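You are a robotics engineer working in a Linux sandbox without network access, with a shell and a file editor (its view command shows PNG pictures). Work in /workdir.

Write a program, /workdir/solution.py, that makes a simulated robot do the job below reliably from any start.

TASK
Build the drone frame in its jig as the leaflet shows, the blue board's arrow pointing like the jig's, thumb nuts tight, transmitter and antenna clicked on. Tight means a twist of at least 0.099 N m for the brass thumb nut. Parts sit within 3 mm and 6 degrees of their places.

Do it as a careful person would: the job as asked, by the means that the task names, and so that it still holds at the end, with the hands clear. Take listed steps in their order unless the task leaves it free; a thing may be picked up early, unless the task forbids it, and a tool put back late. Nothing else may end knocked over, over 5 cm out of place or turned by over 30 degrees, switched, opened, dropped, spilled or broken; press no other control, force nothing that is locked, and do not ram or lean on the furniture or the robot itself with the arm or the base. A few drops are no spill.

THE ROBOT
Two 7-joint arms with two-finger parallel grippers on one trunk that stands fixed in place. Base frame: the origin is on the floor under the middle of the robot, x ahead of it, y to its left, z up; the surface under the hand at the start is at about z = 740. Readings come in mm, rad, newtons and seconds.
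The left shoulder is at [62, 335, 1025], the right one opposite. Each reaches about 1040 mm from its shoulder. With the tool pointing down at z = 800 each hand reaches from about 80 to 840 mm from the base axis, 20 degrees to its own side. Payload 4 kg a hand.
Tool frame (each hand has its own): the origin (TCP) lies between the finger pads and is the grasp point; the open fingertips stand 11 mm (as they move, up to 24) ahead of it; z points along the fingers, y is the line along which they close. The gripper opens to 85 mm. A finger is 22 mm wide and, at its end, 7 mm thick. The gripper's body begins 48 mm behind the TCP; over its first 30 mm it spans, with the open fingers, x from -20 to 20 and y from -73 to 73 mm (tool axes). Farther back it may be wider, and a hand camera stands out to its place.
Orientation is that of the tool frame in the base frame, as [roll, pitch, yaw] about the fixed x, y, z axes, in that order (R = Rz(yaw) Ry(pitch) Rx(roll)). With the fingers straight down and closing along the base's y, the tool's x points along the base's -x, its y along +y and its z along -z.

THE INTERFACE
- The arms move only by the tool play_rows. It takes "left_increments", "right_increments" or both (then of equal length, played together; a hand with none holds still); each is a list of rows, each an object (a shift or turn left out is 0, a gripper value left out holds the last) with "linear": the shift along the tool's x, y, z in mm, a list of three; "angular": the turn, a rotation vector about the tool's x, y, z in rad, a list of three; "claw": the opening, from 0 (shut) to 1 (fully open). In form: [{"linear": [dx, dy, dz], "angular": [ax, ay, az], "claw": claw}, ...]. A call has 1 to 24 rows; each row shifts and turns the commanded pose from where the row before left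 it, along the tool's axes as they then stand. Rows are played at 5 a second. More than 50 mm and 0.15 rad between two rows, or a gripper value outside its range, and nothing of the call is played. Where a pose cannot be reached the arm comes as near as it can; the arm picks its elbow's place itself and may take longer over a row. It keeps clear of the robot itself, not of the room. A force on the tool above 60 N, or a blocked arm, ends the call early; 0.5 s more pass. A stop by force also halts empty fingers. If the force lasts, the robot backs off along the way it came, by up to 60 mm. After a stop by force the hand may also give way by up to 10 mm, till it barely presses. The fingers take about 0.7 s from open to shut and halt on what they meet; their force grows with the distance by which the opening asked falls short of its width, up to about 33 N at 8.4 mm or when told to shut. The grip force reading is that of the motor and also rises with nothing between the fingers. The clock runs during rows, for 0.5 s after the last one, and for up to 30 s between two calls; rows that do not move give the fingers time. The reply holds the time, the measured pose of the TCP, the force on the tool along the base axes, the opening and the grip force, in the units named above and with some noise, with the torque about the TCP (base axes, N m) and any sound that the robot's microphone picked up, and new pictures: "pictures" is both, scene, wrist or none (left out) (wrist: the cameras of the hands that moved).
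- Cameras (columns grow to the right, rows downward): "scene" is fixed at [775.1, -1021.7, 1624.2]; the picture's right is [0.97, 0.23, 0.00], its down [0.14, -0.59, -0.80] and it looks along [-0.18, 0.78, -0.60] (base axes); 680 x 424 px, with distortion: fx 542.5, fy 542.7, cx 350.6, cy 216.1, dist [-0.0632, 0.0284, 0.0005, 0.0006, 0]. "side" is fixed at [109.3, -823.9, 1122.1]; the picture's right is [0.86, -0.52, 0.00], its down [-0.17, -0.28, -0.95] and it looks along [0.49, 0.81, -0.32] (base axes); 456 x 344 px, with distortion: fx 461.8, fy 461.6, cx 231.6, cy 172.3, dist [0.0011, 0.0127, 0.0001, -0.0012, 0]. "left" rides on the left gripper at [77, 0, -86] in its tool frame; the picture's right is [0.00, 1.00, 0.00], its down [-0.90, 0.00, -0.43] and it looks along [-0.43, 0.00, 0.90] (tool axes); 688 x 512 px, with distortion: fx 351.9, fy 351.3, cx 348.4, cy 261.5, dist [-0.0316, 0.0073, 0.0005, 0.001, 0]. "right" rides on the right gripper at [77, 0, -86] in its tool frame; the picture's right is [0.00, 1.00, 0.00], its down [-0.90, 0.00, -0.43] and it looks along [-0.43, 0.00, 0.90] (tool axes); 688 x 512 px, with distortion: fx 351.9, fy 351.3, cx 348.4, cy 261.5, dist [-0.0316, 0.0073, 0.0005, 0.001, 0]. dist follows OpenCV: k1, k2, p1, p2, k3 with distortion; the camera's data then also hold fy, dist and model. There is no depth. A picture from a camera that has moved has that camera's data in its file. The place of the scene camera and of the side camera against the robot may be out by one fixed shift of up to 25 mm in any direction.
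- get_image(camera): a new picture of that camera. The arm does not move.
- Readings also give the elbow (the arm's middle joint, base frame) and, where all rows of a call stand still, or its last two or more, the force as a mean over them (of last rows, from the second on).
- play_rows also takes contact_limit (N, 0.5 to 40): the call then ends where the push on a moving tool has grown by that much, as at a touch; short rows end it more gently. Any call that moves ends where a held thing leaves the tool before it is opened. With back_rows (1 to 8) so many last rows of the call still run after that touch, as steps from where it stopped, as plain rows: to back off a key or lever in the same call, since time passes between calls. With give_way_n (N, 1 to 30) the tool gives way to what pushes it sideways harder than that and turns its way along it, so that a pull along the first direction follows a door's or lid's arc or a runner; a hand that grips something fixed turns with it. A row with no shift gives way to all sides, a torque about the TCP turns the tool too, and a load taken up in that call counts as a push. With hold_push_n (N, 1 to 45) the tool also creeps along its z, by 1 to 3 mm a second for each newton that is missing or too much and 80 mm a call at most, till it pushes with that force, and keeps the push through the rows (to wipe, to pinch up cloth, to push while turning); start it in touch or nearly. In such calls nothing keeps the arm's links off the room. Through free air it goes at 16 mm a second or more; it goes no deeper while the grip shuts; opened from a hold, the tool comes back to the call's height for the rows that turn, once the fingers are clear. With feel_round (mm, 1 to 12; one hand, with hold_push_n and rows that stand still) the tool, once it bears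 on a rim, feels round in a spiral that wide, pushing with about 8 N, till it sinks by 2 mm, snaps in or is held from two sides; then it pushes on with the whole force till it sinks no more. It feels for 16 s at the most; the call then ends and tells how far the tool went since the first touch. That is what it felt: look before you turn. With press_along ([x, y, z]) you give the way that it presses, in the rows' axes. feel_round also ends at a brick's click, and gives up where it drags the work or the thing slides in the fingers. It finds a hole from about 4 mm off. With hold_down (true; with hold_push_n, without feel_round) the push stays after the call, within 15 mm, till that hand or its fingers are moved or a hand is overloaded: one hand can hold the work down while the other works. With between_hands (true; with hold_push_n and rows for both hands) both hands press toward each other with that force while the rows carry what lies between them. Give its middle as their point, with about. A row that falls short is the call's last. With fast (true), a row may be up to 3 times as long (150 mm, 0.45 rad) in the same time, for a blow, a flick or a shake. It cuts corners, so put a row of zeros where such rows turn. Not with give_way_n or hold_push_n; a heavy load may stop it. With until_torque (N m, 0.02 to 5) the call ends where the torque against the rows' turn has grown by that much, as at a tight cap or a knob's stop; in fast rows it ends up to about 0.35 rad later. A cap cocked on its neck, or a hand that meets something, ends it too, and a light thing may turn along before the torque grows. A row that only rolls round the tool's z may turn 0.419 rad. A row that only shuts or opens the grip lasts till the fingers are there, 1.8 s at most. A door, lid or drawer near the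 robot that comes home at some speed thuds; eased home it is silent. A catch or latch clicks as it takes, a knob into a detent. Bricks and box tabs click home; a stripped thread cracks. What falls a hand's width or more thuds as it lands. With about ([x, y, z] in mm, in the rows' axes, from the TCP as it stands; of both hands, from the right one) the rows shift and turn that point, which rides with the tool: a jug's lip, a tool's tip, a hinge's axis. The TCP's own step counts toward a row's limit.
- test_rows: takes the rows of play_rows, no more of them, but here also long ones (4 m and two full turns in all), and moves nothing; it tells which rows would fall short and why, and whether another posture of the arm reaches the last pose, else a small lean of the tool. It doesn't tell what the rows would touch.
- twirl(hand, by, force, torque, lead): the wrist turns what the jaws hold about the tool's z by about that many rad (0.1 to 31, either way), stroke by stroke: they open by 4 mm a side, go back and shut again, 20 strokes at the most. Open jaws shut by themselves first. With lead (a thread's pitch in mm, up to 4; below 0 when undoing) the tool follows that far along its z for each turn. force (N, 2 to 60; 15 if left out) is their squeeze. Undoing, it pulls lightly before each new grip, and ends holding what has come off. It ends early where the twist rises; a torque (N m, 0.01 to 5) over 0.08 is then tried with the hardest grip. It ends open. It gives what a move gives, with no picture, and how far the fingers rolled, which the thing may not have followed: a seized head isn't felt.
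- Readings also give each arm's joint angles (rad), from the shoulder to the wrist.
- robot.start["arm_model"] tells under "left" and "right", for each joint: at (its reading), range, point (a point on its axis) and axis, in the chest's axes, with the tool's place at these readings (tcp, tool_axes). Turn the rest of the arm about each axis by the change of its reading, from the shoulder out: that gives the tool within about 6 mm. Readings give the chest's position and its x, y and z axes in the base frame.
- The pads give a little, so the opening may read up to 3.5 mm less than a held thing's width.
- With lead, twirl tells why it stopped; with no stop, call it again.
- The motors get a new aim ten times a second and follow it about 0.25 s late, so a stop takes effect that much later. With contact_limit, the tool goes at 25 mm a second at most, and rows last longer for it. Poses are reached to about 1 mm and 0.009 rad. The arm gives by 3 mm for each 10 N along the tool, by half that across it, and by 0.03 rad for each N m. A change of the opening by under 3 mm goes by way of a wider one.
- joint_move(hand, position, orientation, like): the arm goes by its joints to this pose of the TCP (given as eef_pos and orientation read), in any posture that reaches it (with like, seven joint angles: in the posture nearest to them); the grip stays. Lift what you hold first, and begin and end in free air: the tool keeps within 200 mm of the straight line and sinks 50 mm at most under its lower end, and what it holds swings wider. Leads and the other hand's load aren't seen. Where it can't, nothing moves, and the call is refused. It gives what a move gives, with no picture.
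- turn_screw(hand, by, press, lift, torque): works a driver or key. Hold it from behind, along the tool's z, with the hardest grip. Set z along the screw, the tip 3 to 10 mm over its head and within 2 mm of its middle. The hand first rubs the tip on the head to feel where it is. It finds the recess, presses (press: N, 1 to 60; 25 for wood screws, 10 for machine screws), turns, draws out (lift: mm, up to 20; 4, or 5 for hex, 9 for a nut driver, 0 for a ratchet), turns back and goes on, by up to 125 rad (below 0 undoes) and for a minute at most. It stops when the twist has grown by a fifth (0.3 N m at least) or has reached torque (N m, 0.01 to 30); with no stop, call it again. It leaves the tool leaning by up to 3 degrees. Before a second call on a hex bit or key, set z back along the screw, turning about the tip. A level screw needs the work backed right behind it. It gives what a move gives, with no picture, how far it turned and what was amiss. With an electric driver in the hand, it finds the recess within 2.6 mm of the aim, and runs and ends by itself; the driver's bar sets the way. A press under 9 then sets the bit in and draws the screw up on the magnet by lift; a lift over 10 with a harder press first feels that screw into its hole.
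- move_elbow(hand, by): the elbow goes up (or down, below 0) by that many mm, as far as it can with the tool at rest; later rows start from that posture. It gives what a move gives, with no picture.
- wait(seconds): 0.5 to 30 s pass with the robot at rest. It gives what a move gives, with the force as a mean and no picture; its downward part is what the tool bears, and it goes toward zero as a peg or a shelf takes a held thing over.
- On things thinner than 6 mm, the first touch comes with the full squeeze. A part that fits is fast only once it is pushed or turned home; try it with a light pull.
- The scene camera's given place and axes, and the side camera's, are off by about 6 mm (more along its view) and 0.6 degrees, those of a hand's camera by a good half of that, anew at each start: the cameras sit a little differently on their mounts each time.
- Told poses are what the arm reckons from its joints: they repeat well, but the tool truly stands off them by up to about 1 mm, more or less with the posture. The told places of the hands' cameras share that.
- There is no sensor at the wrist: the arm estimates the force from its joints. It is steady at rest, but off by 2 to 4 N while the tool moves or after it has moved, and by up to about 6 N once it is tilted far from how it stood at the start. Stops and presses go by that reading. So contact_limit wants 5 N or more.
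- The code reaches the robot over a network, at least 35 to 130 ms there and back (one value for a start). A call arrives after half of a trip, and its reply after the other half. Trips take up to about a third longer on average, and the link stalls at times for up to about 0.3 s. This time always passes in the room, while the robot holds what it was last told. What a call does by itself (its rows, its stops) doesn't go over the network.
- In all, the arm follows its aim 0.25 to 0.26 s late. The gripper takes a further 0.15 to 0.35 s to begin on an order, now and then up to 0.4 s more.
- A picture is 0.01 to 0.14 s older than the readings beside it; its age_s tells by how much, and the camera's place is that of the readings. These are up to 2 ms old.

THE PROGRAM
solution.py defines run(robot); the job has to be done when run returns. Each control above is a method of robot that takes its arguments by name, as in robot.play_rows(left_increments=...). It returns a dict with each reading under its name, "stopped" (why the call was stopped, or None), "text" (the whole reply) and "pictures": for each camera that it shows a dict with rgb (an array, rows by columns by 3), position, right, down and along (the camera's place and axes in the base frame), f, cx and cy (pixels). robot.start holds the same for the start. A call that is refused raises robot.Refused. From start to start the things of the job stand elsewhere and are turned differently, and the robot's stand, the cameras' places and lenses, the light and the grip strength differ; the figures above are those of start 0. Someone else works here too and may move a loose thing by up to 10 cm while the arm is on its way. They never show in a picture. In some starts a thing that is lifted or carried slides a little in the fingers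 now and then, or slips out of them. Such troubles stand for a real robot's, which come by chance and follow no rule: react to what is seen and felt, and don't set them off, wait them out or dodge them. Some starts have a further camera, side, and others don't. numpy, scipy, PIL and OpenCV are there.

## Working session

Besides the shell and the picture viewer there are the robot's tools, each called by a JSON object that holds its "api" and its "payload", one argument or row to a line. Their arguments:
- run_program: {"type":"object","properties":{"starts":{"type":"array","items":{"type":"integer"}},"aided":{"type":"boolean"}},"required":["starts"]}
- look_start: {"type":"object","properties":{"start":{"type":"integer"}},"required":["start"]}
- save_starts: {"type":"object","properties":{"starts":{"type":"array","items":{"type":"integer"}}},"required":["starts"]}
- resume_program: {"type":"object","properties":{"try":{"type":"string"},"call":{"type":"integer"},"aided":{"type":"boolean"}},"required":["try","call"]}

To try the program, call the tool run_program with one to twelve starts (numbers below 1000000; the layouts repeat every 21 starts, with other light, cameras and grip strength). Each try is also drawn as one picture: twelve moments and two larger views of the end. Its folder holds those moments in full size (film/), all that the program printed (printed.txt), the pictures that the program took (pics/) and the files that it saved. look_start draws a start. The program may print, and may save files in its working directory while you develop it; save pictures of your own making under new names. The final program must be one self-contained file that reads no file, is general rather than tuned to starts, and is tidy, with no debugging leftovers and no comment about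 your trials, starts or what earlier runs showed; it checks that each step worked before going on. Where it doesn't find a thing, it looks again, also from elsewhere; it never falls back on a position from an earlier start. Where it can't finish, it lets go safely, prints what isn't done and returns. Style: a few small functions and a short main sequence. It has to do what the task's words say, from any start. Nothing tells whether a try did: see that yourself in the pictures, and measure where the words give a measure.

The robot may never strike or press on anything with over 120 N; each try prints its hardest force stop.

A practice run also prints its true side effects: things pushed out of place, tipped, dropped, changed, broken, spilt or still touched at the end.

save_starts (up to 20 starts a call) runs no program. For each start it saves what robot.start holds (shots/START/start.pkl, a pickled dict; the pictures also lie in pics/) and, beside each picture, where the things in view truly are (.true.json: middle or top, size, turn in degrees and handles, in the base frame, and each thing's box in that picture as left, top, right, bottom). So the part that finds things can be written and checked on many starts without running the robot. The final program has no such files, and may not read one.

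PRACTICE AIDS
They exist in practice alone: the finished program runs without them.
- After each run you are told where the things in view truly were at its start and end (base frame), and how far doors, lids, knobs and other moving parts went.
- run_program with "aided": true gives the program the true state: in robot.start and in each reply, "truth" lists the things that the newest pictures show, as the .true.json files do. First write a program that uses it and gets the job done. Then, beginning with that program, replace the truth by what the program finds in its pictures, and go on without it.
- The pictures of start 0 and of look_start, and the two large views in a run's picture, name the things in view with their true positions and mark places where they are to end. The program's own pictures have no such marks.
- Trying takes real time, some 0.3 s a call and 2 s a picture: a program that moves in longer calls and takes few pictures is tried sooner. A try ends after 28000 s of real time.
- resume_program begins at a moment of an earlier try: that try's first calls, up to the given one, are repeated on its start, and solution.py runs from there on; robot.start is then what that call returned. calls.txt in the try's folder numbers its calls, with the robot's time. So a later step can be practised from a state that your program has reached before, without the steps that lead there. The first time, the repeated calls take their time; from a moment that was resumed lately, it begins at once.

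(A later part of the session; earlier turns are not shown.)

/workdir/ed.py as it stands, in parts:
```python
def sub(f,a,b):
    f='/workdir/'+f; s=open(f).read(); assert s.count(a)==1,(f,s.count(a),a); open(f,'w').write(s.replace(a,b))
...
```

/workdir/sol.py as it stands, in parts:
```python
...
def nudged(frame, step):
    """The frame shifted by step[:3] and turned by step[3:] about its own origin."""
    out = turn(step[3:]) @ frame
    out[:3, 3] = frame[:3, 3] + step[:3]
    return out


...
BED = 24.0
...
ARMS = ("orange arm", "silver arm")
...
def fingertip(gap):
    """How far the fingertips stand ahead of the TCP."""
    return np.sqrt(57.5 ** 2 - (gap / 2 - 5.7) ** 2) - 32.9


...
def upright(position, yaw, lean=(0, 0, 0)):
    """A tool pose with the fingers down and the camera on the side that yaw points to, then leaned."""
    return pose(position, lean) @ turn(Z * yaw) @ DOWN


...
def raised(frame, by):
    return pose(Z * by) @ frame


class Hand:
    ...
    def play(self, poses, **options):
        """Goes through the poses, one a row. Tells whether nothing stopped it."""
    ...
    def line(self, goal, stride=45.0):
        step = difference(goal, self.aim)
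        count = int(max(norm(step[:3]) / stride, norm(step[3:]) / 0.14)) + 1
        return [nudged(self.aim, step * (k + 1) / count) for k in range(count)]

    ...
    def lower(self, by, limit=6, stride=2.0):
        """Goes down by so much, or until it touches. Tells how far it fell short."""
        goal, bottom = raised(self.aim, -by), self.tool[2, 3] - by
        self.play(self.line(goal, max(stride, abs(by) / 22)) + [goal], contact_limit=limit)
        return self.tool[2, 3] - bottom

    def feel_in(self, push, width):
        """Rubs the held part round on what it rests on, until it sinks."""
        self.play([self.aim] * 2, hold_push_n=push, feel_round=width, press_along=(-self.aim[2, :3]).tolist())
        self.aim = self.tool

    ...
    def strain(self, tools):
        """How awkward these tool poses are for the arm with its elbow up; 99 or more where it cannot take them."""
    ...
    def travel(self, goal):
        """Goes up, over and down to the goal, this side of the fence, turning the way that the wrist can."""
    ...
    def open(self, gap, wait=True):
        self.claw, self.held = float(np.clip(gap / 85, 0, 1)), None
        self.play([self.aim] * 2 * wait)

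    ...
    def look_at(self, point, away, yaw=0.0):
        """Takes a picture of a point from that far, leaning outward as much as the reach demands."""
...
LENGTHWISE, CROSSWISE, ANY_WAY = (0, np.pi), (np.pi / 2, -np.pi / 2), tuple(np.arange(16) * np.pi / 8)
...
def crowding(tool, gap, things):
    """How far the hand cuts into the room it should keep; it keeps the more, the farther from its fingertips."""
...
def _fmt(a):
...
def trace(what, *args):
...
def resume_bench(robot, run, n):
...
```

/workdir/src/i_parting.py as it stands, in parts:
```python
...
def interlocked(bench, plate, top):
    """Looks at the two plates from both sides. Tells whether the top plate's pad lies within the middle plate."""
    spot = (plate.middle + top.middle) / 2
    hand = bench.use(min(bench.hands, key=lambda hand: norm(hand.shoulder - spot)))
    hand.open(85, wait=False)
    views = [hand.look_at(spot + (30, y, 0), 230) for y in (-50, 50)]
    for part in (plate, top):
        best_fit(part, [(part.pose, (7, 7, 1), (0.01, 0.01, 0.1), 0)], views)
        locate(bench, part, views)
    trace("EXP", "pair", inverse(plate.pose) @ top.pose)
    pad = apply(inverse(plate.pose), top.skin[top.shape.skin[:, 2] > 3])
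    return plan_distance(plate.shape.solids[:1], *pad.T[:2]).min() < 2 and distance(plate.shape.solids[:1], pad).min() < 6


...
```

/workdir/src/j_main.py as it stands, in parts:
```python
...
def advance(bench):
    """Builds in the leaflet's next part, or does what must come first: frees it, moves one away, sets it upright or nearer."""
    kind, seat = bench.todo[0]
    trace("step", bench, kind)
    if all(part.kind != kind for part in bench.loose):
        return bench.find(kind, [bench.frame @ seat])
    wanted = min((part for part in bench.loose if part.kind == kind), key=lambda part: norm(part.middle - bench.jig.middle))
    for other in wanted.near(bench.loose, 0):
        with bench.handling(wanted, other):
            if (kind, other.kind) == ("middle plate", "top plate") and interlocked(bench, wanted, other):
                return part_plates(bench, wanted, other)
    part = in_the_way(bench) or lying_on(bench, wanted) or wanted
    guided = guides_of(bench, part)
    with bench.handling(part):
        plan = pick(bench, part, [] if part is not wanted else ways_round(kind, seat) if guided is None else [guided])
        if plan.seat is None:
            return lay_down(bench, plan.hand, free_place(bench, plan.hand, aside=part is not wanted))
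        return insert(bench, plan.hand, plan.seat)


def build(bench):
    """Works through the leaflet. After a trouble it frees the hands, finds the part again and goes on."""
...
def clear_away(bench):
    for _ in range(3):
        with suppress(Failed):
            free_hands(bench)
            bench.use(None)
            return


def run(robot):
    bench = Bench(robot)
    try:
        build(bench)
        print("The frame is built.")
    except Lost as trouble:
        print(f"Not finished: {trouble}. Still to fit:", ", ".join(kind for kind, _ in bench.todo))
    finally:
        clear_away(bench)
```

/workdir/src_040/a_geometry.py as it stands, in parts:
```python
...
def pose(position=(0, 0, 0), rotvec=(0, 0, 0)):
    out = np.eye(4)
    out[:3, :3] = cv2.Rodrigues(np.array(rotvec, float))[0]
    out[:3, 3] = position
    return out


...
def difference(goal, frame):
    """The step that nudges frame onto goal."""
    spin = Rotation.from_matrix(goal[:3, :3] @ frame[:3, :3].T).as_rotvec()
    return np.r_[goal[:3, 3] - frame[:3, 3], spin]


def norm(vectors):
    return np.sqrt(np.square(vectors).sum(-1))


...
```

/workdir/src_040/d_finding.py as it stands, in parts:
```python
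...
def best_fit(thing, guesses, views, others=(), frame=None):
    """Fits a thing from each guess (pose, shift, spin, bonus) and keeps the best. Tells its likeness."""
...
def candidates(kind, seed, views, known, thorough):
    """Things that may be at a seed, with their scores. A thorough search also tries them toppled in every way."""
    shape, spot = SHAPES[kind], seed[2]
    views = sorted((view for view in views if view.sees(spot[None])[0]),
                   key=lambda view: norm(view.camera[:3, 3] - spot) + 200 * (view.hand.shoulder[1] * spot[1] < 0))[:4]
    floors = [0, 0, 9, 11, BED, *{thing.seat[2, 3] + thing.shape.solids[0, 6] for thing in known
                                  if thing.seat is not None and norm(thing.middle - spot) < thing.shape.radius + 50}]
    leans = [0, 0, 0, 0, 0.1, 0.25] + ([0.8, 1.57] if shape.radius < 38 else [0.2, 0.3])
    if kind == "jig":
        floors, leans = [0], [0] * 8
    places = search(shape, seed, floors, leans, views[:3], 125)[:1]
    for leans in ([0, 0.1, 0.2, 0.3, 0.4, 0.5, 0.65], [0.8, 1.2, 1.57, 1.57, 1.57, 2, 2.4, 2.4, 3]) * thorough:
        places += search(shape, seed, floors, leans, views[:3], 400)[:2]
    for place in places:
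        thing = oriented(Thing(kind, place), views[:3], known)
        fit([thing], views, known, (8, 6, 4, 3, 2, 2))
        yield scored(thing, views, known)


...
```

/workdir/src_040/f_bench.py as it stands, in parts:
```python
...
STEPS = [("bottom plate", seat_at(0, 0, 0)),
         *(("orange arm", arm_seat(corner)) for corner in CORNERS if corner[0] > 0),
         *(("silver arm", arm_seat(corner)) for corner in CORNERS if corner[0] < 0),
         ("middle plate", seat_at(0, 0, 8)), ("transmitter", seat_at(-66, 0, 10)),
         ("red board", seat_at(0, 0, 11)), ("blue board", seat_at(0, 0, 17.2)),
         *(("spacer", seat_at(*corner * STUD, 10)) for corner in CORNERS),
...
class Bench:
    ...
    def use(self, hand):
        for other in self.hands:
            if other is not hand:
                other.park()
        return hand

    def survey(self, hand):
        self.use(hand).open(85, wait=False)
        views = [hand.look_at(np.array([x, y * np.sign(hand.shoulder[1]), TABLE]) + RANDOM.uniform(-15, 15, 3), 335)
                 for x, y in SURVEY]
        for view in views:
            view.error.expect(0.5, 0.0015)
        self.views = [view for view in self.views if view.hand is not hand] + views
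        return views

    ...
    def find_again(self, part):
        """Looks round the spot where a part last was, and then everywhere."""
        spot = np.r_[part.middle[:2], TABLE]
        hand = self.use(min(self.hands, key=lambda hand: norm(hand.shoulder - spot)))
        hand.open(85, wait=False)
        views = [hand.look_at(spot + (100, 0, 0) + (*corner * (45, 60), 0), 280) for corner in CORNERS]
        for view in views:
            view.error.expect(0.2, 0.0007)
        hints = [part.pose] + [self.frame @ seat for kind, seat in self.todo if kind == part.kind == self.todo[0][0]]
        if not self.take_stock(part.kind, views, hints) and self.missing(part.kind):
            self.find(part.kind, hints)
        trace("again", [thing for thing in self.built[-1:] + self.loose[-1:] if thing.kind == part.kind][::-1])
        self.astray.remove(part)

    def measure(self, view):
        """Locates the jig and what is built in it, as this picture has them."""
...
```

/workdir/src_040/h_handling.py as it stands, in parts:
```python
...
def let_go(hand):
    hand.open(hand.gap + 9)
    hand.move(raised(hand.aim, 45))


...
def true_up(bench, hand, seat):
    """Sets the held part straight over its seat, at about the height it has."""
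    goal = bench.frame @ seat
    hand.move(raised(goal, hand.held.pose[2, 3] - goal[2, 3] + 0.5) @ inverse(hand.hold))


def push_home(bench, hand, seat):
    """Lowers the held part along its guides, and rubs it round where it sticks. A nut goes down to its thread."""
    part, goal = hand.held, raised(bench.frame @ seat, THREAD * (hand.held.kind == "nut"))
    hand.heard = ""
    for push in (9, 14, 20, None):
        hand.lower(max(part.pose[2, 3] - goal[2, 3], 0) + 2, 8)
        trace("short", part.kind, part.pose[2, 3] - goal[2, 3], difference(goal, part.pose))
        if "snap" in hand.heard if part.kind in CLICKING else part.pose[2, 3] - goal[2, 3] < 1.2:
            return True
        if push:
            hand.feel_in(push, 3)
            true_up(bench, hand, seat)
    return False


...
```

```bash
cd /workdir
python - <<'E'
from ed import *
sub('src/h_handling.py','''    for push in (9, 14, 20, None):
        hand.lower(max(part.pose[2, 3] - goal[2, 3], 0) + 2, 8)''','''    for push in (0, 9, 14, 20, 0):
        hand.lower(max(part.pose[2, 3] - goal[2, 3] + 2, 0.5), 8)''')
sub('src/h_handling.py','''            hand.feel_in(push, 3)
            true_up(bench, hand, seat)''','''            hand.feel_in(push, 3)
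        true_up(bench, hand, seat)''')
sub('src/f_bench.py','''    def survey(self, hand):''','''    def onlooker(self, spot):
        """The hand nearest to the spot, opened so that its camera has a clear view."""
        hand = self.use(min(self.hands, key=lambda hand: norm(hand.shoulder - spot)))
        hand.open(85, wait=False)
        return hand

    def survey(self, hand):''')
sub('src/f_bench.py','''        hand = self.use(min(self.hands, key=lambda hand: norm(hand.shoulder - spot)))
        hand.open(85, wait=False)
        views = [hand.look_at(spot + (100''','''        hand = self.onlooker(spot)
        views = [hand.look_at(spot + (100''')
sub('src/i_parting.py','''    hand = bench.use(min(bench.hands, key=lambda hand: norm(hand.shoulder - spot)))
    hand.open(85, wait=False)
''','''    hand = bench.onlooker(spot)
''')
sub('src/d_finding.py','''    floors = [0, 0, 9, 11, BED, *{''','''    if not views:
        return
    floors = [0, 0, 9, 11, BED, *{''')
s=open('src/h_handling.py').read()
s+='''

def swing_back(bench, arm, goal):
    """Takes the arm's motor loosely between the fingers, and leads it gently to its goal."""
    straddles = [upright((88.1, 0, 11 + fingertip(28)), yaw) for yaw in LENGTHWISE]
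    hand, straddle = min(product(bench.hands, straddles), key=lambda way: way[0].strain(goal @ way[1]))
    bench.use(hand).open(40, wait=False)
    hand.travel(raised(arm.pose @ straddle, 16))
    hand.lower(16)
    hand.open(28.3)
    hand.play(hand.line(goal @ straddle, 1.5), contact_limit=7)
    let_go(hand)


def square_arms(bench):
    """Swings back those arms that have turned on their studs and are not yet clamped by a nut."""
    view = bench.onlooker(bench.jig.middle).look_at(bench.jig.middle, 330)
    bench.measure(view)
    for arm, (kind, seat) in product(bench.built, bench.todo):
        if arm.kind in ARMS and kind == "nut" and np.allclose(arm.seat[:2, 3], seat[:2, 3]):
            goal = bench.frame @ arm.seat
            score = best_fit(arm, [(goal, 0.4, (0.005, 0.005, 0.04), 0)], [view], bench.things)
            trace("EXP", "swung", difference(arm.pose, goal), score)
            if score > 0.35 and abs(difference(arm.pose, goal)[5]) > 0.025:
                swing_back(bench, arm, goal)
'''
open('src/h_handling.py','w').write(s)
sub('src/j_main.py','''    wanted = min((part for''','''    if kind == "nut":
        square_arms(bench)
    wanted = min((part for''')
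open('p_resume.py','w').write('''

def run(robot):
    bench = resume_bench(robot, RUN, STEP)
    del STEPS[LAST:]
    try:
        build(bench)
    finally:
        clear_away(bench)
''')
E
grep -n "^CORNERS" src/a_geometry.py; ./tr 040 | grep -A6 198 | head -12; ./rs 040_start198 16 21
```

```text
106:CORNERS = np.array([(1, 1), (-1, 1), (-1, -1), (1, -1)])
== 198:  | end 1754.2 s19
== 200: ; s2 orange arm is not where it was @246; s18 nut slipped @1498; s18 fingers do not get round the nut @1530,1564 | end 1891.1 s19
== 202: ; s13 camera is not where it was @669 | end 1742.4 s19
== 203: ; s0 spacer slipped @155; s7 red board slipped @519; s8 blue board slipped @579 | end 1945.9 s19
== 204:  | end 1792.5 s19
1775 lines
['596 1038.8 s play_rows', '597 1038.9 s get_image'] 1038.8
```

```bash
cd /workdir; export OMP_NUM_THREADS=1; cat > t_square.py <<'E'
from t_seated import *
run='040_start198'
b=resume_bench(None,run,16); v=views(run,[109])[0]
sol.trace=lambda w,*a: print(w,*[sol._fmt(x) for x in a]) if w in('EXP',) else None
for h in b.hands:
    h.tool=h.aim; h.gap=85; h.joints=np.array([0,.4,0,1.4,0,1.4,0])
    def play(poses,h=h,**o):
        if poses: h.aim=h.tool=poses[-1]; h.gap=85*h.claw; print(h.side,len(poses),sol._fmt(h.aim),round(h.gap,1),o, round(float(h.strain(h.aim)),2), round(crowding(h.aim,h.gap,b.things),1))
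        return True
    h.play=play; h.look=lambda: v
square_arms(b)
E
python t_square.py
```

```text
left 25 [577.44 99.24 993.22 y0.0 l-0.0,-0.0] 85.0 {} 0.0 0
EXP swung (0.71 -0.08 -0.12 0.02 0.02 4.01) 0.61
left 11 [500.00 489.00 940.00 y0.0 l-0.0,-0.0] 85.0 {} 0.0 0
right 15 [505.10 -3.85 819.23 y43.9 l-0.0,-0.2] 40.0 {} 0.0 0
right 10 [505.10 -3.85 803.23 y43.9 l-0.0,-0.2] 40.0 {'contact_limit': 6} 0.0 0
right 2 [505.10 -3.85 803.23 y43.9 l-0.0,-0.2] 28.3 {} 0.0 0
right 5 [500.26 0.84 803.35 y39.9 l-0.0,-0.2] 28.3 {'contact_limit': 7} 0.0 4.9
right 2 [500.26 0.84 803.35 y39.9 l-0.0,-0.2] 37.3 {} 0.0 2.0
right 2 [500.26 0.84 848.35 y39.9 l-0.0,-0.2] 37.3 {} 0.0 0
EXP swung (0.01 0.10 -0.05 -0.02 -0.10 -1.33) 0.43
EXP swung (0.18 -0.07 -0.07 -0.03 -0.01 1.38) 0.54
```

{"api": "resume_program", "payload": {
  "try": "040_start198",
  "call": 596
}}

```text
start 198: the program ran to its end; ended at 1862 s after 203 calls; force stops 0; side effects: none; picture: runs/041_start198/film.png
truly, at the start (base frame, mm): bottom plate middle [398.0, 321.0, 773.0], turned -163.0 degrees; middle plate middle [731.0, 417.0, 758.0], turned 177.0 degrees; top plate middle [650.0, 341.0, 754.0], turned -89.0 degrees; orange motor arm middle [275.0, -226.0, 757.0], turned -125.0 degrees; orange motor arm middle [377.0, 83.0, 757.0], turned 70.0 degrees; silver motor arm middle [336.0, -53.0, 757.0], turned 16.0 degrees; silver motor arm middle [639.0, -115.0, 757.0], turned -133.0 degrees; purple spacer middle [758.0, -182.0, 755.0], turned -153.0 degrees; purple spacer middle [834.0, -144.0, 755.0], turned 59.0 degrees; purple spacer middle [544.0, -191.0, 755.0], turned -34.0 degrees; purple spacer middle [385.0, -115.0, 755.0], turned -141.0 degrees; red speed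 controller middle [485.0, 453.0, 754.0], turned -80.0 degrees; blue flight controller middle [326.0, 424.0, 744.0], turned -46.0 degrees; orange camera middle [825.0, 502.0, 750.0], turned -116.0 degrees; brass thumb nut middle [551.0, -57.0, 745.0], turned 145.0 degrees; brass thumb nut middle [653.0, -305.0, 753.0], turned -109.0 degrees
truly, at the end (base frame, mm): bottom plate middle [588.0, 100.0, 789.0], turned -90.0 degrees; middle plate middle [588.0, 100.0, 783.0], turned -90.0 degrees; top plate middle [588.0, 100.0, 805.0], turned 90.0 degrees; orange motor arm middle [536.0, 31.0, 784.0], turned -139.0 degrees; orange motor arm middle [639.0, 30.0, 784.0], turned -43.0 degrees; silver motor arm middle [536.0, 169.0, 784.0], turned 139.0 degrees; silver motor arm middle [641.0, 168.0, 784.0], turned 38.0 degrees; purple spacer middle [567.0, 143.0, 789.0], turned -121.0 degrees; purple spacer middle [567.0, 58.0, 789.0], turned 180.0 degrees; purple spacer middle [609.0, 58.0, 789.0], turned 0.0 degrees; purple spacer middle [609.0, 142.0, 789.0], turned -118.0 degrees; red speed controller middle [588.0, 100.0, 777.0], turned -90.0 degrees; blue flight controller middle [588.0, 100.0, 785.0], turned -90.0 degrees; orange camera middle [588.0, 46.0, 784.0], turned -90.0 degrees; brass thumb nut middle [609.0, 58.0, 811.0], turned 118.0 degrees; brass thumb nut middle [567.0, 58.0, 811.0], turned -133.0 degrees
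```

```bash
cd /workdir; G="swung|STEP|TROUBLE|short|twirled .|'contact_limit': 7" ./lg 041_start198 | cut -c1-170; V=2 ./lg 041_start198 1038 1062 | cut -c1-150
```

```text
0.0 STEP 16 nut cpu 2
1046.6 EXP swung (0.32 -0.23 -0.07 0.05 0.10 3.64) 0.56
1059.7 . r 4 {cl: 7} [501.00 0.80 802.60 y40.0 l-0.2,-0.1] g29.2 F[2.7, -5.3, 0.4]
1062.2 EXP swung (-0.19 -0.24 -0.14 0.05 0.04 -1.24) 0.48
1062.2 EXP swung (0.03 0.03 0.04 0.07 0.04 1.45) 0.45
1074.8 . l 2 {cl: 7} [500.80 199.50 803.10 y-39.8 l-0.1,-0.2] g28.5 F[-0.5, -1.3, 0.5]
1107.6 short nut -1.53 (0.53 0.05 1.53 -0.03 -0.28 0.05)
1287.8 twirled the twist at the wrist rose to the torque asked for
1291.2 STEP 17 nut cpu 8
1299.2 EXP swung (0.18 -0.01 -0.08 0.01 0.04 1.70) 0.58
1312.5 . r 3 {cl: 7} [500.90 0.10 803.20 y40.0 l0.1,-0.5] g28.5 F[1.3, -3.4, 0.7]
1315.0 EXP swung (0.06 -0.12 -0.01 0.07 0.01 -0.33) 0.44
1353.5 short nut -0.46 (0.10 0.06 0.46 0.00 0.03 0.28)
1545.9 twirled the twist at the wrist rose to the torque asked for
1549.2 STEP 18 nut cpu 14
1560.2 EXP swung (0.19 0.06 -0.09 0.00 0.04 1.73) 0.57
1573.6 . r 2 {cl: 7} [501.10 0.20 803.10 y40.6 l-0.2,-0.1] g28.5 F[2.5, -5.2, 0.3]
1605.5 short nut 0.48 (-0.00 0.27 -0.48 0.17 -0.18 0.06)
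1785.2 twirled the twist at the wrist rose to the torque asked for
1788.5 STEP 19 antenna cpu 19
1819.3 STEP 19 antenna cpu 21
1853.8 short antenna -0.34 (0.01 -0.24 0.34 0.01 -0.03 0.12)
1045.0 . l 24 [578.60 97.40 993.00 y-7.9 l-0.1,-0.4] e(-0.29 0.07 -0.22 -0.12 -0.33 0.04) g85.2 F[-0.6, -0.8, 0.9]
1045.8 . l 1 [577.40 99.10 992.60 y-0.1 l-0.1,-0.3] e(-0.04 -0.14 -0.62 -0.09 -0.34 -0.11) g85.2 F[1.3, -0.5, -0.2]
1046.6 . l 1 [577.50 99.60 992.50 y-0.2 l-0.1,-0.3] e(0.09 0.46 -0.29 -0.06 -0.21 -0.13) g85.2 F[1.2, -0.6, 0.2]
1046.6 # picture 1
1046.6 measured <jig [589.26 100.21 741.32 y-90.0 t-0.1,-0.1]> (0.37 -0.37 0.04 0.01 -0.05 0.03)
1046.6 fits [0.56]
1046.6 EXP swung (0.32 -0.23 -0.07 0.05 0.10 3.64) 0.56
1050.4 . l 11 [499.80 489.20 939.70 y0.1 l-0.2,0.1] e(-0.20 0.20 -0.30 -0.21 0.11 0.11) g85.2 F[-0.2, -0.2, -0.7]
1054.2 . r 15 [504.80 -3.20 818.40 y43.7 l-0.0,0.1] e(-0.33 0.05 -0.72 -0.03 0.23 -0.02) g40.0 F[0.5, -5.1, 0.6]
1056.8 . r 10 {cl: 6} [504.50 -4.10 802.60 y43.7 l0.1,0.1] e(-0.40 -0.89 -0.02 0.06 0.06 -0.01) g40.0 F[-0.2, -3.2, 0.6]
1058.3 . r 2 [504.50 -4.10 802.60 y43.7 l0.1,0.1] e(-0.40 -0.89 -0.02 0.06 0.06 -0.01) g28.8 F[0.0, -3.5, -0.4]
1059.7 . r 4 {cl: 7} [501.00 0.80 802.60 y40.0 l-0.2,-0.1] e(-0.02 -0.39 -0.54 -0.12 0.05 -0.05) g29.2 F[2.7, -5.3, 0.4]
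1061.2 . r 2 [500.90 0.90 802.70 y40.1 l-0.2,-0.1] e(-0.12 -0.29 -0.44 -0.12 0.05 0.06) g38.0 F[0.6, -3.6, 0.4]
```

```bash
cd /workdir; ls runs/041_start198/pics | head -4
```

```text
654_left.json
654_left.png
672_left.json
672_left.png
```

```bash
cd /workdir; python - <<'E'
from ed import *
sub('src/h_handling.py','''    """Takes the arm's motor loosely between the fingers, and leads it gently to its goal."""''','''    """Takes the arm's motor loosely between the fingers, and leads it gently to its goal, and past it by the slack."""''')
sub('src/h_handling.py','''hand.line(goal @ straddle, 1.5)''','''hand.line(nudged(goal, difference(goal, arm.pose) / 4) @ straddle, 1.5)''')
E
python build.py; OMP_NUM_THREADS=1 python t_square.py | sed -n 7p; rm -rf src_042; cp -r src src_042
```

```text
1764 lines
right 6 [499.11 2.05 803.38 y38.9 l-0.1,-0.2] 28.3 {'contact_limit': 7} 0.0 4.8
```

{"api": "run_program", "payload": {
  "starts": [190,191,194,196,199,205,206,207,208,209]
}}

```text
start 190: the program ran to its end; ended at 4781 s after 2335 calls; force stops 1, the hardest at 60 N; side effects: none; picture: runs/042_start190/film.png
truly, at the start (base frame, mm): bottom plate middle [382.0, 197.0, 765.0], turned -47.0 degrees; middle plate middle [633.0, 220.0, 765.0], turned 23.0 degrees; top plate middle [659.0, 242.0, 754.0], turned -78.0 degrees; orange motor arm middle [401.0, 36.0, 757.0], turned 100.0 degrees; orange motor arm middle [548.0, -324.0, 757.0], turned 26.0 degrees; silver motor arm middle [388.0, -102.0, 757.0], turned -22.0 degrees; silver motor arm middle [652.0, -283.0, 757.0], turned -83.0 degrees; purple spacer middle [402.0, -316.0, 755.0], turned -159.0 degrees; purple spacer middle [710.0, -278.0, 755.0], turned -41.0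 degrees; purple spacer middle [671.0, -373.0, 755.0], turned -116.0 degrees; purple spacer middle [625.0, -444.0, 763.0], turned 15.0 degrees; red speed controller middle [469.0, 373.0, 754.0], turned -88.0 degrees; blue flight controller middle [749.0, 94.0, 744.0], turned -64.0 degrees; orange camera middle [793.0, 185.0, 750.0], turned 8.0 degrees; brass thumb nut middle [638.0, -56.0, 754.0], turned -69.0 degrees; brass thumb nut middle [397.0, -210.0, 745.0], turned -46.0 degrees
truly, at the end (base frame, mm): bottom plate middle [588.0, -50.0, 789.0], turned -90.0 degrees; middle plate middle [588.0, -50.0, 783.0], turned -90.0 degrees; top plate middle [588.0, -50.0, 805.0], turned -90.0 degrees; orange motor arm middle [640.0, -119.0, 784.0], turned -41.0 degrees; orange motor arm middle [536.0, -120.0, 784.0], turned -138.0 degrees; silver motor arm middle [640.0, 19.0, 784.0], turned 40.0 degrees; silver motor arm middle [534.0, 17.0, 784.0], turned 142.0 degrees; purple spacer middle [609.0, -8.0, 789.0], turned -137.0 degrees; purple spacer middle [609.0, -92.0, 789.0], turned -23.0 degrees; purple spacer middle [567.0, -8.0, 789.0], turned -137.0 degrees; purple spacer middle [567.0, -92.0, 789.0], turned 54.0 degrees; red speed controller middle [588.0, -50.0, 777.0], turned -180.0 degrees; blue flight controller middle [588.0, -50.0, 785.0], turned -90.0 degrees; orange camera middle [588.0, -104.0, 784.0], turned -90.0 degrees; brass thumb nut middle [567.0, -92.0, 811.0], turned 169.0 degrees; brass thumb nut middle [609.0, -92.0, 811.0], turned 14.0 degrees
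The frame is built.

start 191: the program ran to its end; ended at 2892 s after 1723 calls; force stops 0; side effects: none; picture: runs/042_start191/film.png
truly, at the start (base frame, mm): bottom plate middle [452.0, 236.0, 770.0], turned 2.0 degrees; middle plate middle [677.0, 335.0, 764.0], turned -163.0 degrees; top plate middle [722.0, 372.0, 754.0], turned -91.0 degrees; orange motor arm middle [606.0, -321.0, 757.0], turned -180.0 degrees; orange motor arm middle [463.0, 103.0, 757.0], turned 90.0 degrees; silver motor arm middle [611.0, -120.0, 757.0], turned -94.0 degrees; silver motor arm middle [788.0, -167.0, 757.0], turned -6.0 degrees; purple spacer middle [525.0, -270.0, 755.0], turned 9.0 degrees; purple spacer middle [616.0, -233.0, 763.0], turned -147.0 degrees; purple spacer middle [336.0, -163.0, 755.0], turned 170.0 degrees; purple spacer middle [669.0, -56.0, 755.0], turned 61.0 degrees; red speed controller middle [460.0, 493.0, 754.0], turned -89.0 degrees; blue flight controller middle [722.0, 474.0, 744.0], turned -157.0 degrees; orange camera middle [371.0, 389.0, 750.0], turned 101.0 degrees; brass thumb nut middle [445.0, -27.0, 745.0], turned -102.0 degrees; brass thumb nut middle [421.0, -86.0, 745.0], turned 153.0 degrees
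truly, at the end (base frame, mm): bottom plate middle [639.0, 99.0, 789.0], turned 90.0 degrees; middle plate middle [639.0, 99.0, 783.0], turned -90.0 degrees; top plate middle [639.0, 100.0, 806.0], turned -90.0 degrees; orange motor arm middle [585.0, 31.0, 784.0], turned -141.0 degrees; orange motor arm middle [691.0, 30.0, 784.0], turned -41.0 degrees; silver motor arm middle [692.0, 168.0, 784.0], turned 40.0 degrees; silver motor arm middle [585.0, 168.0, 784.0], turned 141.0 degrees; purple spacer middle [617.0, 141.0, 789.0], turned 114.0 degrees; purple spacer middle [659.0, 142.0, 789.0], turned -101.0 degrees; purple spacer middle [618.0, 58.0, 789.0], turned -134.0 degrees; purple spacer middle [660.0, 58.0, 789.0], turned 90.0 degrees; red speed controller middle [639.0, 99.0, 777.0], turned -90.0 degrees; blue flight controller middle [639.0, 99.0, 785.0], turned -90.0 degrees; orange camera middle [639.0, 46.0, 784.0], turned -90.0 degrees; brass thumb nut middle [445.0, -27.0, 745.0], turned -102.0 degrees; brass thumb nut middle [421.0, -86.0, 745.0], turned 153.0 degrees
Not finished: the fingers do not get round the nut. Still to fit: nut, nut, nut, nut, antenna

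start 194: the program ran to its end; ended at 2894 s after 1319 calls; force stops 1, the hardest at 60 N; side effects: none; picture: runs/042_start194/film.png
truly, at the start (base frame, mm): bottom plate middle [499.0, 244.0, 772.0], turned 38.0 degrees; middle plate middle [716.0, 281.0, 765.0], turned 104.0 degrees; top plate middle [716.0, 330.0, 754.0], turned -89.0 degrees; orange motor arm middle [611.0, -172.0, 757.0], turned 93.0 degrees; orange motor arm middle [381.0, 59.0, 757.0], turned 54.0 degrees; silver motor arm middle [414.0, -95.0, 757.0], turned -17.0 degrees; silver motor arm middle [690.0, -160.0, 757.0], turned -97.0 degrees; purple spacer middle [407.0, -232.0, 755.0], turned 18.0 degrees; purple spacer middle [496.0, -399.0, 755.0], turned -95.0 degrees; purple spacer middle [350.0, -202.0, 755.0], turned -137.0 degrees; purple spacer middle [627.0, -298.0, 763.0], turned 112.0 degrees; red speed controller middle [574.0, 460.0, 754.0], turned -99.0 degrees; blue flight controller middle [833.0, 414.0, 744.0], turned -115.0 degrees; orange camera middle [345.0, 344.0, 750.0], turned -16.0 degrees; brass thumb nut middle [765.0, -377.0, 745.0], turned -13.0 degrees; brass thumb nut middle [785.0, -182.0, 745.0], turned 91.0 degrees
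truly, at the end (base frame, mm): bottom plate middle [638.0, 50.0, 789.0], turned -90.0 degrees; middle plate middle [638.0, 50.0, 783.0], turned -90.0 degrees; top plate middle [638.0, 50.0, 805.0], turned 90.0 degrees; orange motor arm middle [690.0, -19.0, 784.0], turned -41.0 degrees; orange motor arm middle [586.0, -19.0, 784.0], turned -139.0 degrees; silver motor arm middle [584.0, 117.0, 784.0], turned 142.0 degrees; silver motor arm middle [690.0, 119.0, 784.0], turned 40.0 degrees; purple spacer middle [659.0, 92.0, 789.0], turned 48.0 degrees; purple spacer middle [617.0, 8.0, 789.0], turned -68.0 degrees; purple spacer middle [617.0, 92.0, 789.0], turned -94.0 degrees; purple spacer middle [659.0, 8.0, 789.0], turned 135.0 degrees; red speed controller middle [638.0, 50.0, 777.0], turned 180.0 degrees; blue flight controller middle [638.0, 50.0, 785.0], turned -90.0 degrees; orange camera middle [637.0, -4.0, 784.0], turned -91.0 degrees; brass thumb nut middle [617.0, 9.0, 811.0], turned -50.0 degrees; brass thumb nut middle [617.0, 93.0, 811.0], turned 82.0 degrees
The frame is built.

start 196: the program ran to its end; ended at 3470 s after 1735 calls; force stops 1, the hardest at 60 N; side effects: none; picture: runs/042_start196/film.png
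truly, at the start (base frame, mm): bottom plate middle [455.0, 236.0, 765.0], turned 84.0 degrees; middle plate middle [724.0, 339.0, 764.0], turned -18.0 degrees; top plate middle [764.0, 332.0, 754.0], turned -103.0 degrees; orange motor arm middle [352.0, -297.0, 757.0], turned 54.0 degrees; orange motor arm middle [653.0, -112.0, 757.0], turned -45.0 degrees; silver motor arm middle [694.0, -377.0, 757.0], turned 20.0 degrees; silver motor arm middle [426.0, -1.0, 757.0], turned 141.0 degrees; purple spacer middle [720.0, -304.0, 763.0], turned 3.0 degrees; purple spacer middle [582.0, -339.0, 755.0], turned -134.0 degrees; purple spacer middle [496.0, -131.0, 755.0], turned 89.0 degrees; purple spacer middle [447.0, -213.0, 755.0], turned 162.0 degrees; red speed controller middle [523.0, 498.0, 754.0], turned -113.0 degrees; blue flight controller middle [722.0, 233.0, 749.0], turned -165.0 degrees; orange camera middle [838.0, 484.0, 750.0], turned -7.0 degrees; brass thumb nut middle [488.0, -340.0, 745.0], turned 120.0 degrees; brass thumb nut middle [733.0, -215.0, 747.0], turned 43.0 degrees
truly, at the end (base frame, mm): bottom plate middle [638.0, 101.0, 789.0], turned 90.0 degrees; middle plate middle [638.0, 100.0, 783.0], turned -90.0 degrees; top plate middle [638.0, 101.0, 805.0], turned -90.0 degrees; orange motor arm middle [585.0, 32.0, 784.0], turned -140.0 degrees; orange motor arm middle [690.0, 32.0, 784.0], turned -40.0 degrees; silver motor arm middle [585.0, 169.0, 784.0], turned 140.0 degrees; silver motor arm middle [691.0, 169.0, 784.0], turned 40.0 degrees; purple spacer middle [617.0, 143.0, 789.0], turned 37.0 degrees; purple spacer middle [617.0, 58.0, 789.0], turned -96.0 degrees; purple spacer middle [659.0, 58.0, 789.0], turned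 112.0 degrees; purple spacer middle [659.0, 142.0, 789.0], turned 177.0 degrees; red speed controller middle [638.0, 101.0, 777.0], turned -91.0 degrees; blue flight controller middle [638.0, 101.0, 785.0], turned -91.0 degrees; orange camera middle [637.0, 46.0, 784.0], turned -90.0 degrees; brass thumb nut middle [617.0, 59.0, 811.0], turned 150.0 degrees; brass thumb nut middle [617.0, 143.0, 811.0], turned -88.0 degrees
The frame is built.

start 199: the program ran to its end; ended at 2422 s after 1159 calls; force stops 0; side effects: none; picture: runs/042_start199/film.png
truly, at the start (base frame, mm): bottom plate middle [389.0, 275.0, 777.0], turned -158.0 degrees; middle plate middle [585.0, 260.0, 765.0], turned -164.0 degrees; top plate middle [600.0, 307.0, 754.0], turned -81.0 degrees; orange motor arm middle [392.0, 35.0, 757.0], turned 114.0 degrees; orange motor arm middle [464.0, -180.0, 757.0], turned 0.0 degrees; silver motor arm middle [692.0, -157.0, 757.0], turned -52.0 degrees; silver motor arm middle [864.0, -249.0, 757.0], turned -153.0 degrees; purple spacer middle [635.0, -293.0, 763.0], turned -154.0 degrees; purple spacer middle [556.0, -174.0, 755.0], turned 149.0 degrees; purple spacer middle [479.0, -10.0, 755.0], turned 58.0 degrees; purple spacer middle [731.0, -417.0, 755.0], turned 135.0 degrees; red speed controller middle [589.0, 423.0, 754.0], turned -98.0 degrees; blue flight controller middle [983.0, 414.0, 744.0], turned 124.0 degrees; orange camera middle [812.0, 335.0, 750.0], turned -102.0 degrees; brass thumb nut middle [618.0, -125.0, 745.0], turned 90.0 degrees; brass thumb nut middle [771.0, -308.0, 745.0], turned 44.0 degrees
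truly, at the end (base frame, mm): bottom plate middle [638.0, 50.0, 789.0], turned -90.0 degrees; middle plate middle [638.0, 51.0, 783.0], turned -90.0 degrees; top plate middle [638.0, 51.0, 805.0], turned -90.0 degrees; orange motor arm middle [690.0, -18.0, 784.0], turned -40.0 degrees; orange motor arm middle [585.0, -17.0, 784.0], turned -141.0 degrees; silver motor arm middle [690.0, 120.0, 784.0], turned 41.0 degrees; silver motor arm middle [585.0, 119.0, 784.0], turned 140.0 degrees; purple spacer middle [617.0, 93.0, 789.0], turned -115.0 degrees; purple spacer middle [659.0, 93.0, 789.0], turned 88.0 degrees; purple spacer middle [659.0, 9.0, 789.0], turned 44.0 degrees; purple spacer middle [617.0, 9.0, 789.0], turned 163.0 degrees; red speed controller middle [638.0, 51.0, 777.0], turned -90.0 degrees; blue flight controller middle [638.0, 51.0, 785.0], turned -90.0 degrees; orange camera middle [638.0, -4.0, 784.0], turned -91.0 degrees; brass thumb nut middle [659.0, 8.0, 811.0], turned 60.0 degrees; brass thumb nut middle [617.0, 92.0, 811.0], turned -33.0 degrees
The frame is built.

start 205: the program ran to its end; ended at 2983 s after 1385 calls; force stops 0; side effects: none; picture: runs/042_start205/film.png
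truly, at the start (base frame, mm): bottom plate middle [320.0, 191.0, 771.0], turned 50.0 degrees; middle plate middle [592.0, 265.0, 765.0], turned -86.0 degrees; top plate middle [607.0, 250.0, 754.0], turned -79.0 degrees; orange motor arm middle [340.0, -54.0, 757.0], turned -33.0 degrees; orange motor arm middle [468.0, -162.0, 757.0], turned 168.0 degrees; silver motor arm middle [363.0, -244.0, 757.0], turned 96.0 degrees; silver motor arm middle [824.0, -257.0, 757.0], turned -134.0 degrees; purple spacer middle [502.0, 39.0, 764.0], turned -53.0 degrees; purple spacer middle [688.0, -193.0, 755.0], turned 11.0 degrees; purple spacer middle [765.0, -423.0, 755.0], turned -98.0 degrees; purple spacer middle [623.0, -261.0, 755.0], turned 7.0 degrees; red speed controller middle [488.0, 385.0, 754.0], turned -90.0 degrees; blue flight controller middle [606.0, 432.0, 744.0], turned -53.0 degrees; orange camera middle [706.0, 309.0, 750.0], turned -121.0 degrees; brass thumb nut middle [567.0, -174.0, 745.0], turned -70.0 degrees; brass thumb nut middle [596.0, -347.0, 753.0], turned -1.0 degrees
truly, at the end (base frame, mm): bottom plate middle [588.0, 1.0, 789.0], turned 90.0 degrees; middle plate middle [588.0, 0.0, 783.0], turned -90.0 degrees; top plate middle [588.0, 1.0, 805.0], turned -89.0 degrees; orange motor arm middle [537.0, -69.0, 784.0], turned -139.0 degrees; orange motor arm middle [641.0, -67.0, 784.0], turned -39.0 degrees; silver motor arm middle [535.0, 69.0, 784.0], turned 140.0 degrees; silver motor arm middle [640.0, 69.0, 784.0], turned 41.0 degrees; purple spacer middle [609.0, -41.0, 789.0], turned -90.0 degrees; purple spacer middle [609.0, 43.0, 789.0], turned 45.0 degrees; purple spacer middle [567.0, -42.0, 789.0], turned -44.0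 degrees; purple spacer middle [567.0, 42.0, 789.0], turned 74.0 degrees; red speed controller middle [589.0, 0.0, 777.0], turned -90.0 degrees; blue flight controller middle [589.0, 0.0, 785.0], turned -90.0 degrees; orange camera middle [589.0, -54.0, 784.0], turned -90.0 degrees; brass thumb nut middle [609.0, -41.0, 811.0], turned -160.0 degrees; brass thumb nut middle [567.0, -42.0, 811.0], turned -5.0 degrees
The frame is built.

start 206: the program ran to its end; ended at 2053 s after 925 calls; force stops 0; side effects: none; picture: runs/042_start206/film.png
truly, at the start (base frame, mm): bottom plate middle [473.0, 228.0, 777.0], turned 154.0 degrees; middle plate middle [676.0, 174.0, 765.0], turned -34.0 degrees; top plate middle [677.0, 218.0, 754.0], turned -85.0 degrees; orange motor arm middle [612.0, -285.0, 757.0], turned 85.0 degrees; orange motor arm middle [677.0, -271.0, 757.0], turned -90.0 degrees; silver motor arm middle [466.0, -135.0, 757.0], turned 56.0 degrees; silver motor arm middle [780.0, -196.0, 757.0], turned -103.0 degrees; purple spacer middle [646.0, -511.0, 755.0], turned -29.0 degrees; purple spacer middle [892.0, -340.0, 755.0], turned -44.0 degrees; purple spacer middle [499.0, -314.0, 755.0], turned 76.0 degrees; purple spacer middle [468.0, -351.0, 755.0], turned 155.0 degrees; red speed controller middle [628.0, 328.0, 754.0], turned -72.0 degrees; blue flight controller middle [479.0, 61.0, 744.0], turned 77.0 degrees; orange camera middle [831.0, 277.0, 750.0], turned 94.0 degrees; brass thumb nut middle [685.0, -174.0, 754.0], turned 26.0 degrees; brass thumb nut middle [419.0, -426.0, 745.0], turned -149.0 degrees
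truly, at the end (base frame, mm): bottom plate middle [638.0, -50.0, 789.0], turned 90.0 degrees; middle plate middle [638.0, -50.0, 783.0], turned -89.0 degrees; top plate middle [639.0, -50.0, 805.0], turned 90.0 degrees; orange motor arm middle [587.0, -120.0, 784.0], turned -138.0 degrees; orange motor arm middle [691.0, -118.0, 784.0], turned -39.0 degrees; silver motor arm middle [690.0, 19.0, 784.0], turned 41.0 degrees; silver motor arm middle [585.0, 18.0, 784.0], turned 141.0 degrees; purple spacer middle [618.0, -92.0, 789.0], turned 45.0 degrees; purple spacer middle [617.0, -8.0, 789.0], turned 23.0 degrees; purple spacer middle [660.0, -92.0, 789.0], turned 90.0 degrees; purple spacer middle [659.0, -8.0, 789.0], turned -171.0 degrees; red speed controller middle [638.0, -50.0, 777.0], turned -89.0 degrees; blue flight controller middle [638.0, -50.0, 785.0], turned -89.0 degrees; orange camera middle [639.0, -104.0, 784.0], turned -90.0 degrees; brass thumb nut middle [659.0, -92.0, 811.0], turned 12.0 degrees; brass thumb nut middle [617.0, -8.0, 811.0], turned -128.0 degrees
The frame is built.

start 207: the program ran to its end; ended at 6098 s after 3200 calls; force stops 4, the hardest at 60 N; side effects: none; picture: runs/042_start207/film.png
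truly, at the start (base frame, mm): bottom plate middle [495.0, 96.0, 765.0], turned -91.0 degrees; middle plate middle [761.0, 112.0, 765.0], turned 98.0 degrees; top plate middle [747.0, 156.0, 754.0], turned -94.0 degrees; orange motor arm middle [412.0, -66.0, 757.0], turned 6.0 degrees; orange motor arm middle [668.0, -297.0, 757.0], turned -86.0 degrees; silver motor arm middle [580.0, -286.0, 757.0], turned -51.0 degrees; silver motor arm middle [772.0, -297.0, 757.0], turned -78.0 degrees; purple spacer middle [448.0, -416.0, 755.0], turned -151.0 degrees; purple spacer middle [769.0, -475.0, 763.0], turned 117.0 degrees; purple spacer middle [712.0, -360.0, 755.0], turned -108.0 degrees; purple spacer middle [508.0, -276.0, 755.0], turned -84.0 degrees; red speed controller middle [496.0, 365.0, 754.0], turned -102.0 degrees; blue flight controller middle [461.0, 259.0, 744.0], turned -36.0 degrees; orange camera middle [833.0, 299.0, 750.0], turned 106.0 degrees; brass thumb nut middle [582.0, -520.0, 745.0], turned 162.0 degrees; brass thumb nut middle [742.0, -168.0, 754.0], turned -154.0 degrees
truly, at the end (base frame, mm): bottom plate middle [638.0, -50.0, 789.0], turned -90.0 degrees; middle plate middle [456.0, 3.0, 754.0], turned 83.0 degrees; top plate middle [461.0, 82.0, 742.0], turned -97.0 degrees; orange motor arm middle [691.0, -118.0, 784.0], turned -39.0 degrees; orange motor arm middle [585.0, -119.0, 784.0], turned -140.0 degrees; silver motor arm middle [689.0, 20.0, 784.0], turned 42.0 degrees; silver motor arm middle [585.0, 19.0, 784.0], turned 139.0 degrees; purple spacer middle [448.0, -416.0, 755.0], turned -151.0 degrees; purple spacer middle [769.0, -475.0, 763.0], turned 117.0 degrees; purple spacer middle [712.0, -360.0, 755.0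], turned -108.0 degrees; purple spacer middle [508.0, -276.0, 755.0], turned -84.0 degrees; red speed controller middle [496.0, 365.0, 754.0], turned -102.0 degrees; blue flight controller middle [423.0, 209.0, 744.0], turned -36.0 degrees; orange camera middle [833.0, 299.0, 750.0], turned 106.0 degrees; brass thumb nut middle [582.0, -520.0, 745.0], turned 162.0 degrees; brass thumb nut middle [446.0, -325.0, 745.0], turned -130.0 degrees
Not finished: it makes no headway. Still to fit: middle plate, transmitter, red board, blue board, spacer, spacer, spacer, spacer, camera, top plate, nut, nut, nut, nut, antenna

start 208: the program ran to its end; ended at 3906 s after 1497 calls; force stops 0; side effects: none; picture: runs/042_start208/film.png
truly, at the start (base frame, mm): bottom plate middle [436.0, 299.0, 765.0], turned 77.0 degrees; middle plate middle [683.0, 186.0, 764.0], turned -134.0 degrees; top plate middle [732.0, 249.0, 756.0], turned -87.0 degrees; orange motor arm middle [555.0, -190.0, 757.0], turned 160.0 degrees; orange motor arm middle [649.0, -233.0, 757.0], turned -91.0 degrees; silver motor arm middle [404.0, -17.0, 757.0], turned -90.0 degrees; silver motor arm middle [802.0, -279.0, 757.0], turned 2.0 degrees; purple spacer middle [414.0, -235.0, 755.0], turned 36.0 degrees; purple spacer middle [792.0, -386.0, 755.0], turned 110.0 degrees; purple spacer middle [718.0, -19.0, 764.0], turned 154.0 degrees; purple spacer middle [362.0, -263.0, 755.0], turned -78.0 degrees; red speed controller middle [569.0, 364.0, 754.0], turned -90.0 degrees; blue flight controller middle [558.0, 256.0, 753.0], turned -139.0 degrees; orange camera middle [907.0, 432.0, 750.0], turned -28.0 degrees; brass thumb nut middle [556.0, -137.0, 747.0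], turned 179.0 degrees; brass thumb nut middle [701.0, 56.0, 754.0], turned 70.0 degrees
truly, at the end (base frame, mm): bottom plate middle [638.0, 0.0, 789.0], turned 90.0 degrees; middle plate middle [638.0, 0.0, 783.0], turned -90.0 degrees; top plate middle [638.0, 0.0, 805.0], turned -90.0 degrees; orange motor arm middle [691.0, -68.0, 784.0], turned -40.0 degrees; orange motor arm middle [586.0, -69.0, 784.0], turned -139.0 degrees; silver motor arm middle [691.0, 69.0, 784.0], turned 40.0 degrees; silver motor arm middle [585.0, 68.0, 784.0], turned 141.0 degrees; purple spacer middle [659.0, 42.0, 788.0], turned 94.0 degrees; purple spacer middle [617.0, -42.0, 788.0], turned 135.0 degrees; purple spacer middle [659.0, -42.0, 788.0], turned 177.0 degrees; purple spacer middle [617.0, 42.0, 788.0], turned -42.0 degrees; red speed controller middle [637.0, 0.0, 777.0], turned -90.0 degrees; blue flight controller middle [638.0, 0.0, 785.0], turned -90.0 degrees; orange camera middle [638.0, -54.0, 784.0], turned -90.0 degrees; brass thumb nut middle [659.0, -41.0, 811.0], turned -119.0 degrees; brass thumb nut middle [522.0, 326.0, 745.0], turned -170.0 degrees
Not finished: a nut does not get tight. Still to fit: nut, nut, nut, nut, antenna

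start 209: the program ran to its end; ended at 2506 s after 1155 calls; force stops 0; side effects: none; picture: runs/042_start209/film.png
truly, at the start (base frame, mm): bottom plate middle [385.0, 259.0, 765.0], turned -34.0 degrees; middle plate middle [652.0, 315.0, 765.0], turned -155.0 degrees; top plate middle [653.0, 325.0, 754.0], turned -82.0 degrees; orange motor arm middle [399.0, -46.0, 757.0], turned 0.0 degrees; orange motor arm middle [719.0, -142.0, 757.0], turned 0.0 degrees; silver motor arm middle [600.0, -141.0, 757.0], turned -75.0 degrees; silver motor arm middle [420.0, 47.0, 757.0], turned 49.0 degrees; purple spacer middle [655.0, -356.0, 755.0], turned 130.0 degrees; purple spacer middle [820.0, -160.0, 755.0], turned -105.0 degrees; purple spacer middle [745.0, -340.0, 755.0], turned 120.0 degrees; purple spacer middle [573.0, -45.0, 755.0], turned 137.0 degrees; red speed controller middle [449.0, 507.0, 754.0], turned -86.0 degrees; blue flight controller middle [675.0, 466.0, 744.0], turned 94.0 degrees; orange camera middle [794.0, 370.0, 750.0], turned 168.0 degrees; brass thumb nut middle [807.0, -326.0, 745.0], turned 88.0 degrees; brass thumb nut middle [752.0, -80.0, 745.0], turned -101.0 degrees
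truly, at the end (base frame, mm): bottom plate middle [638.0, 101.0, 789.0], turned -90.0 degrees; middle plate middle [638.0, 101.0, 783.0], turned -90.0 degrees; top plate middle [638.0, 101.0, 805.0], turned 90.0 degrees; orange motor arm middle [585.0, 33.0, 784.0], turned -141.0 degrees; orange motor arm middle [691.0, 32.0, 784.0], turned -39.0 degrees; silver motor arm middle [586.0, 170.0, 784.0], turned 139.0 degrees; silver motor arm middle [690.0, 169.0, 784.0], turned 40.0 degrees; purple spacer middle [617.0, 59.0, 789.0], turned -134.0 degrees; purple spacer middle [659.0, 142.0, 789.0], turned -70.0 degrees; purple spacer middle [617.0, 143.0, 789.0], turned 171.0 degrees; purple spacer middle [659.0, 58.0, 789.0], turned 90.0 degrees; red speed controller middle [639.0, 101.0, 777.0], turned -90.0 degrees; blue flight controller middle [639.0, 101.0, 785.0], turned -90.0 degrees; orange camera middle [638.0, 47.0, 784.0], turned -91.0 degrees; brass thumb nut middle [617.0, 59.0, 811.0], turned 85.0 degrees; brass thumb nut middle [659.0, 58.0, 811.0], turned -80.0 degrees
The frame is built.
```

```bash
cd /workdir; ./tr 042 | cut -c1-900
```

```text
== 190: ; s15 nut is not where it was @3743 | end 4781.1 s19
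== 191: ; s0 fingers do not get round the transmitter @155; s5 top plate is not where it was @1322,1412,1472; s15 left arm was stopped @1998,2023,2049,2075,2101,2126,2153,2178,2202,2226,2251,2276,2300,2325,2350,2375,2399,2425,2449,2474,2499,2523,2548,2573,2597,2622,2646,2671,2695,2721,2746,2770,2795,2819,2847; s15 fingers do not get round the nut @2886 | end 2892.2 s15
== 194:  | end 2893.7 s19
== 196:  | end 3470.3 s19
== 199: ; s13 fingers missed the camera @986; s15 fingers do not get round the nut @1103; s18 nut slipped @1941; s18 fingers do not get round the nut @1980,2020 | end 2421.7 s19
== 205: ; s3 silver arm slipped @319 | end 2982.8 s19
== 206:  | end 2052.9 s19
== 207:  | end 6098.4 s5
== 208: ; s0 nut slipped @196; s15 nut does not get tight @1233; s15 left arm was stopped @1287; s15 nut does not get tight @1517,1661,1931,2057,2544,2677; s15 fingers do not get round the nut @2726; s15 nut does not get tight @3113,3325,3447,3577; s15 fingers do not get round the nut @3617; s15 nut does not get tight @3734,3898 | end 3906.2 s15
== 209: ; s2 orange arm is not where it was @243 | end 2506.2 s19
```

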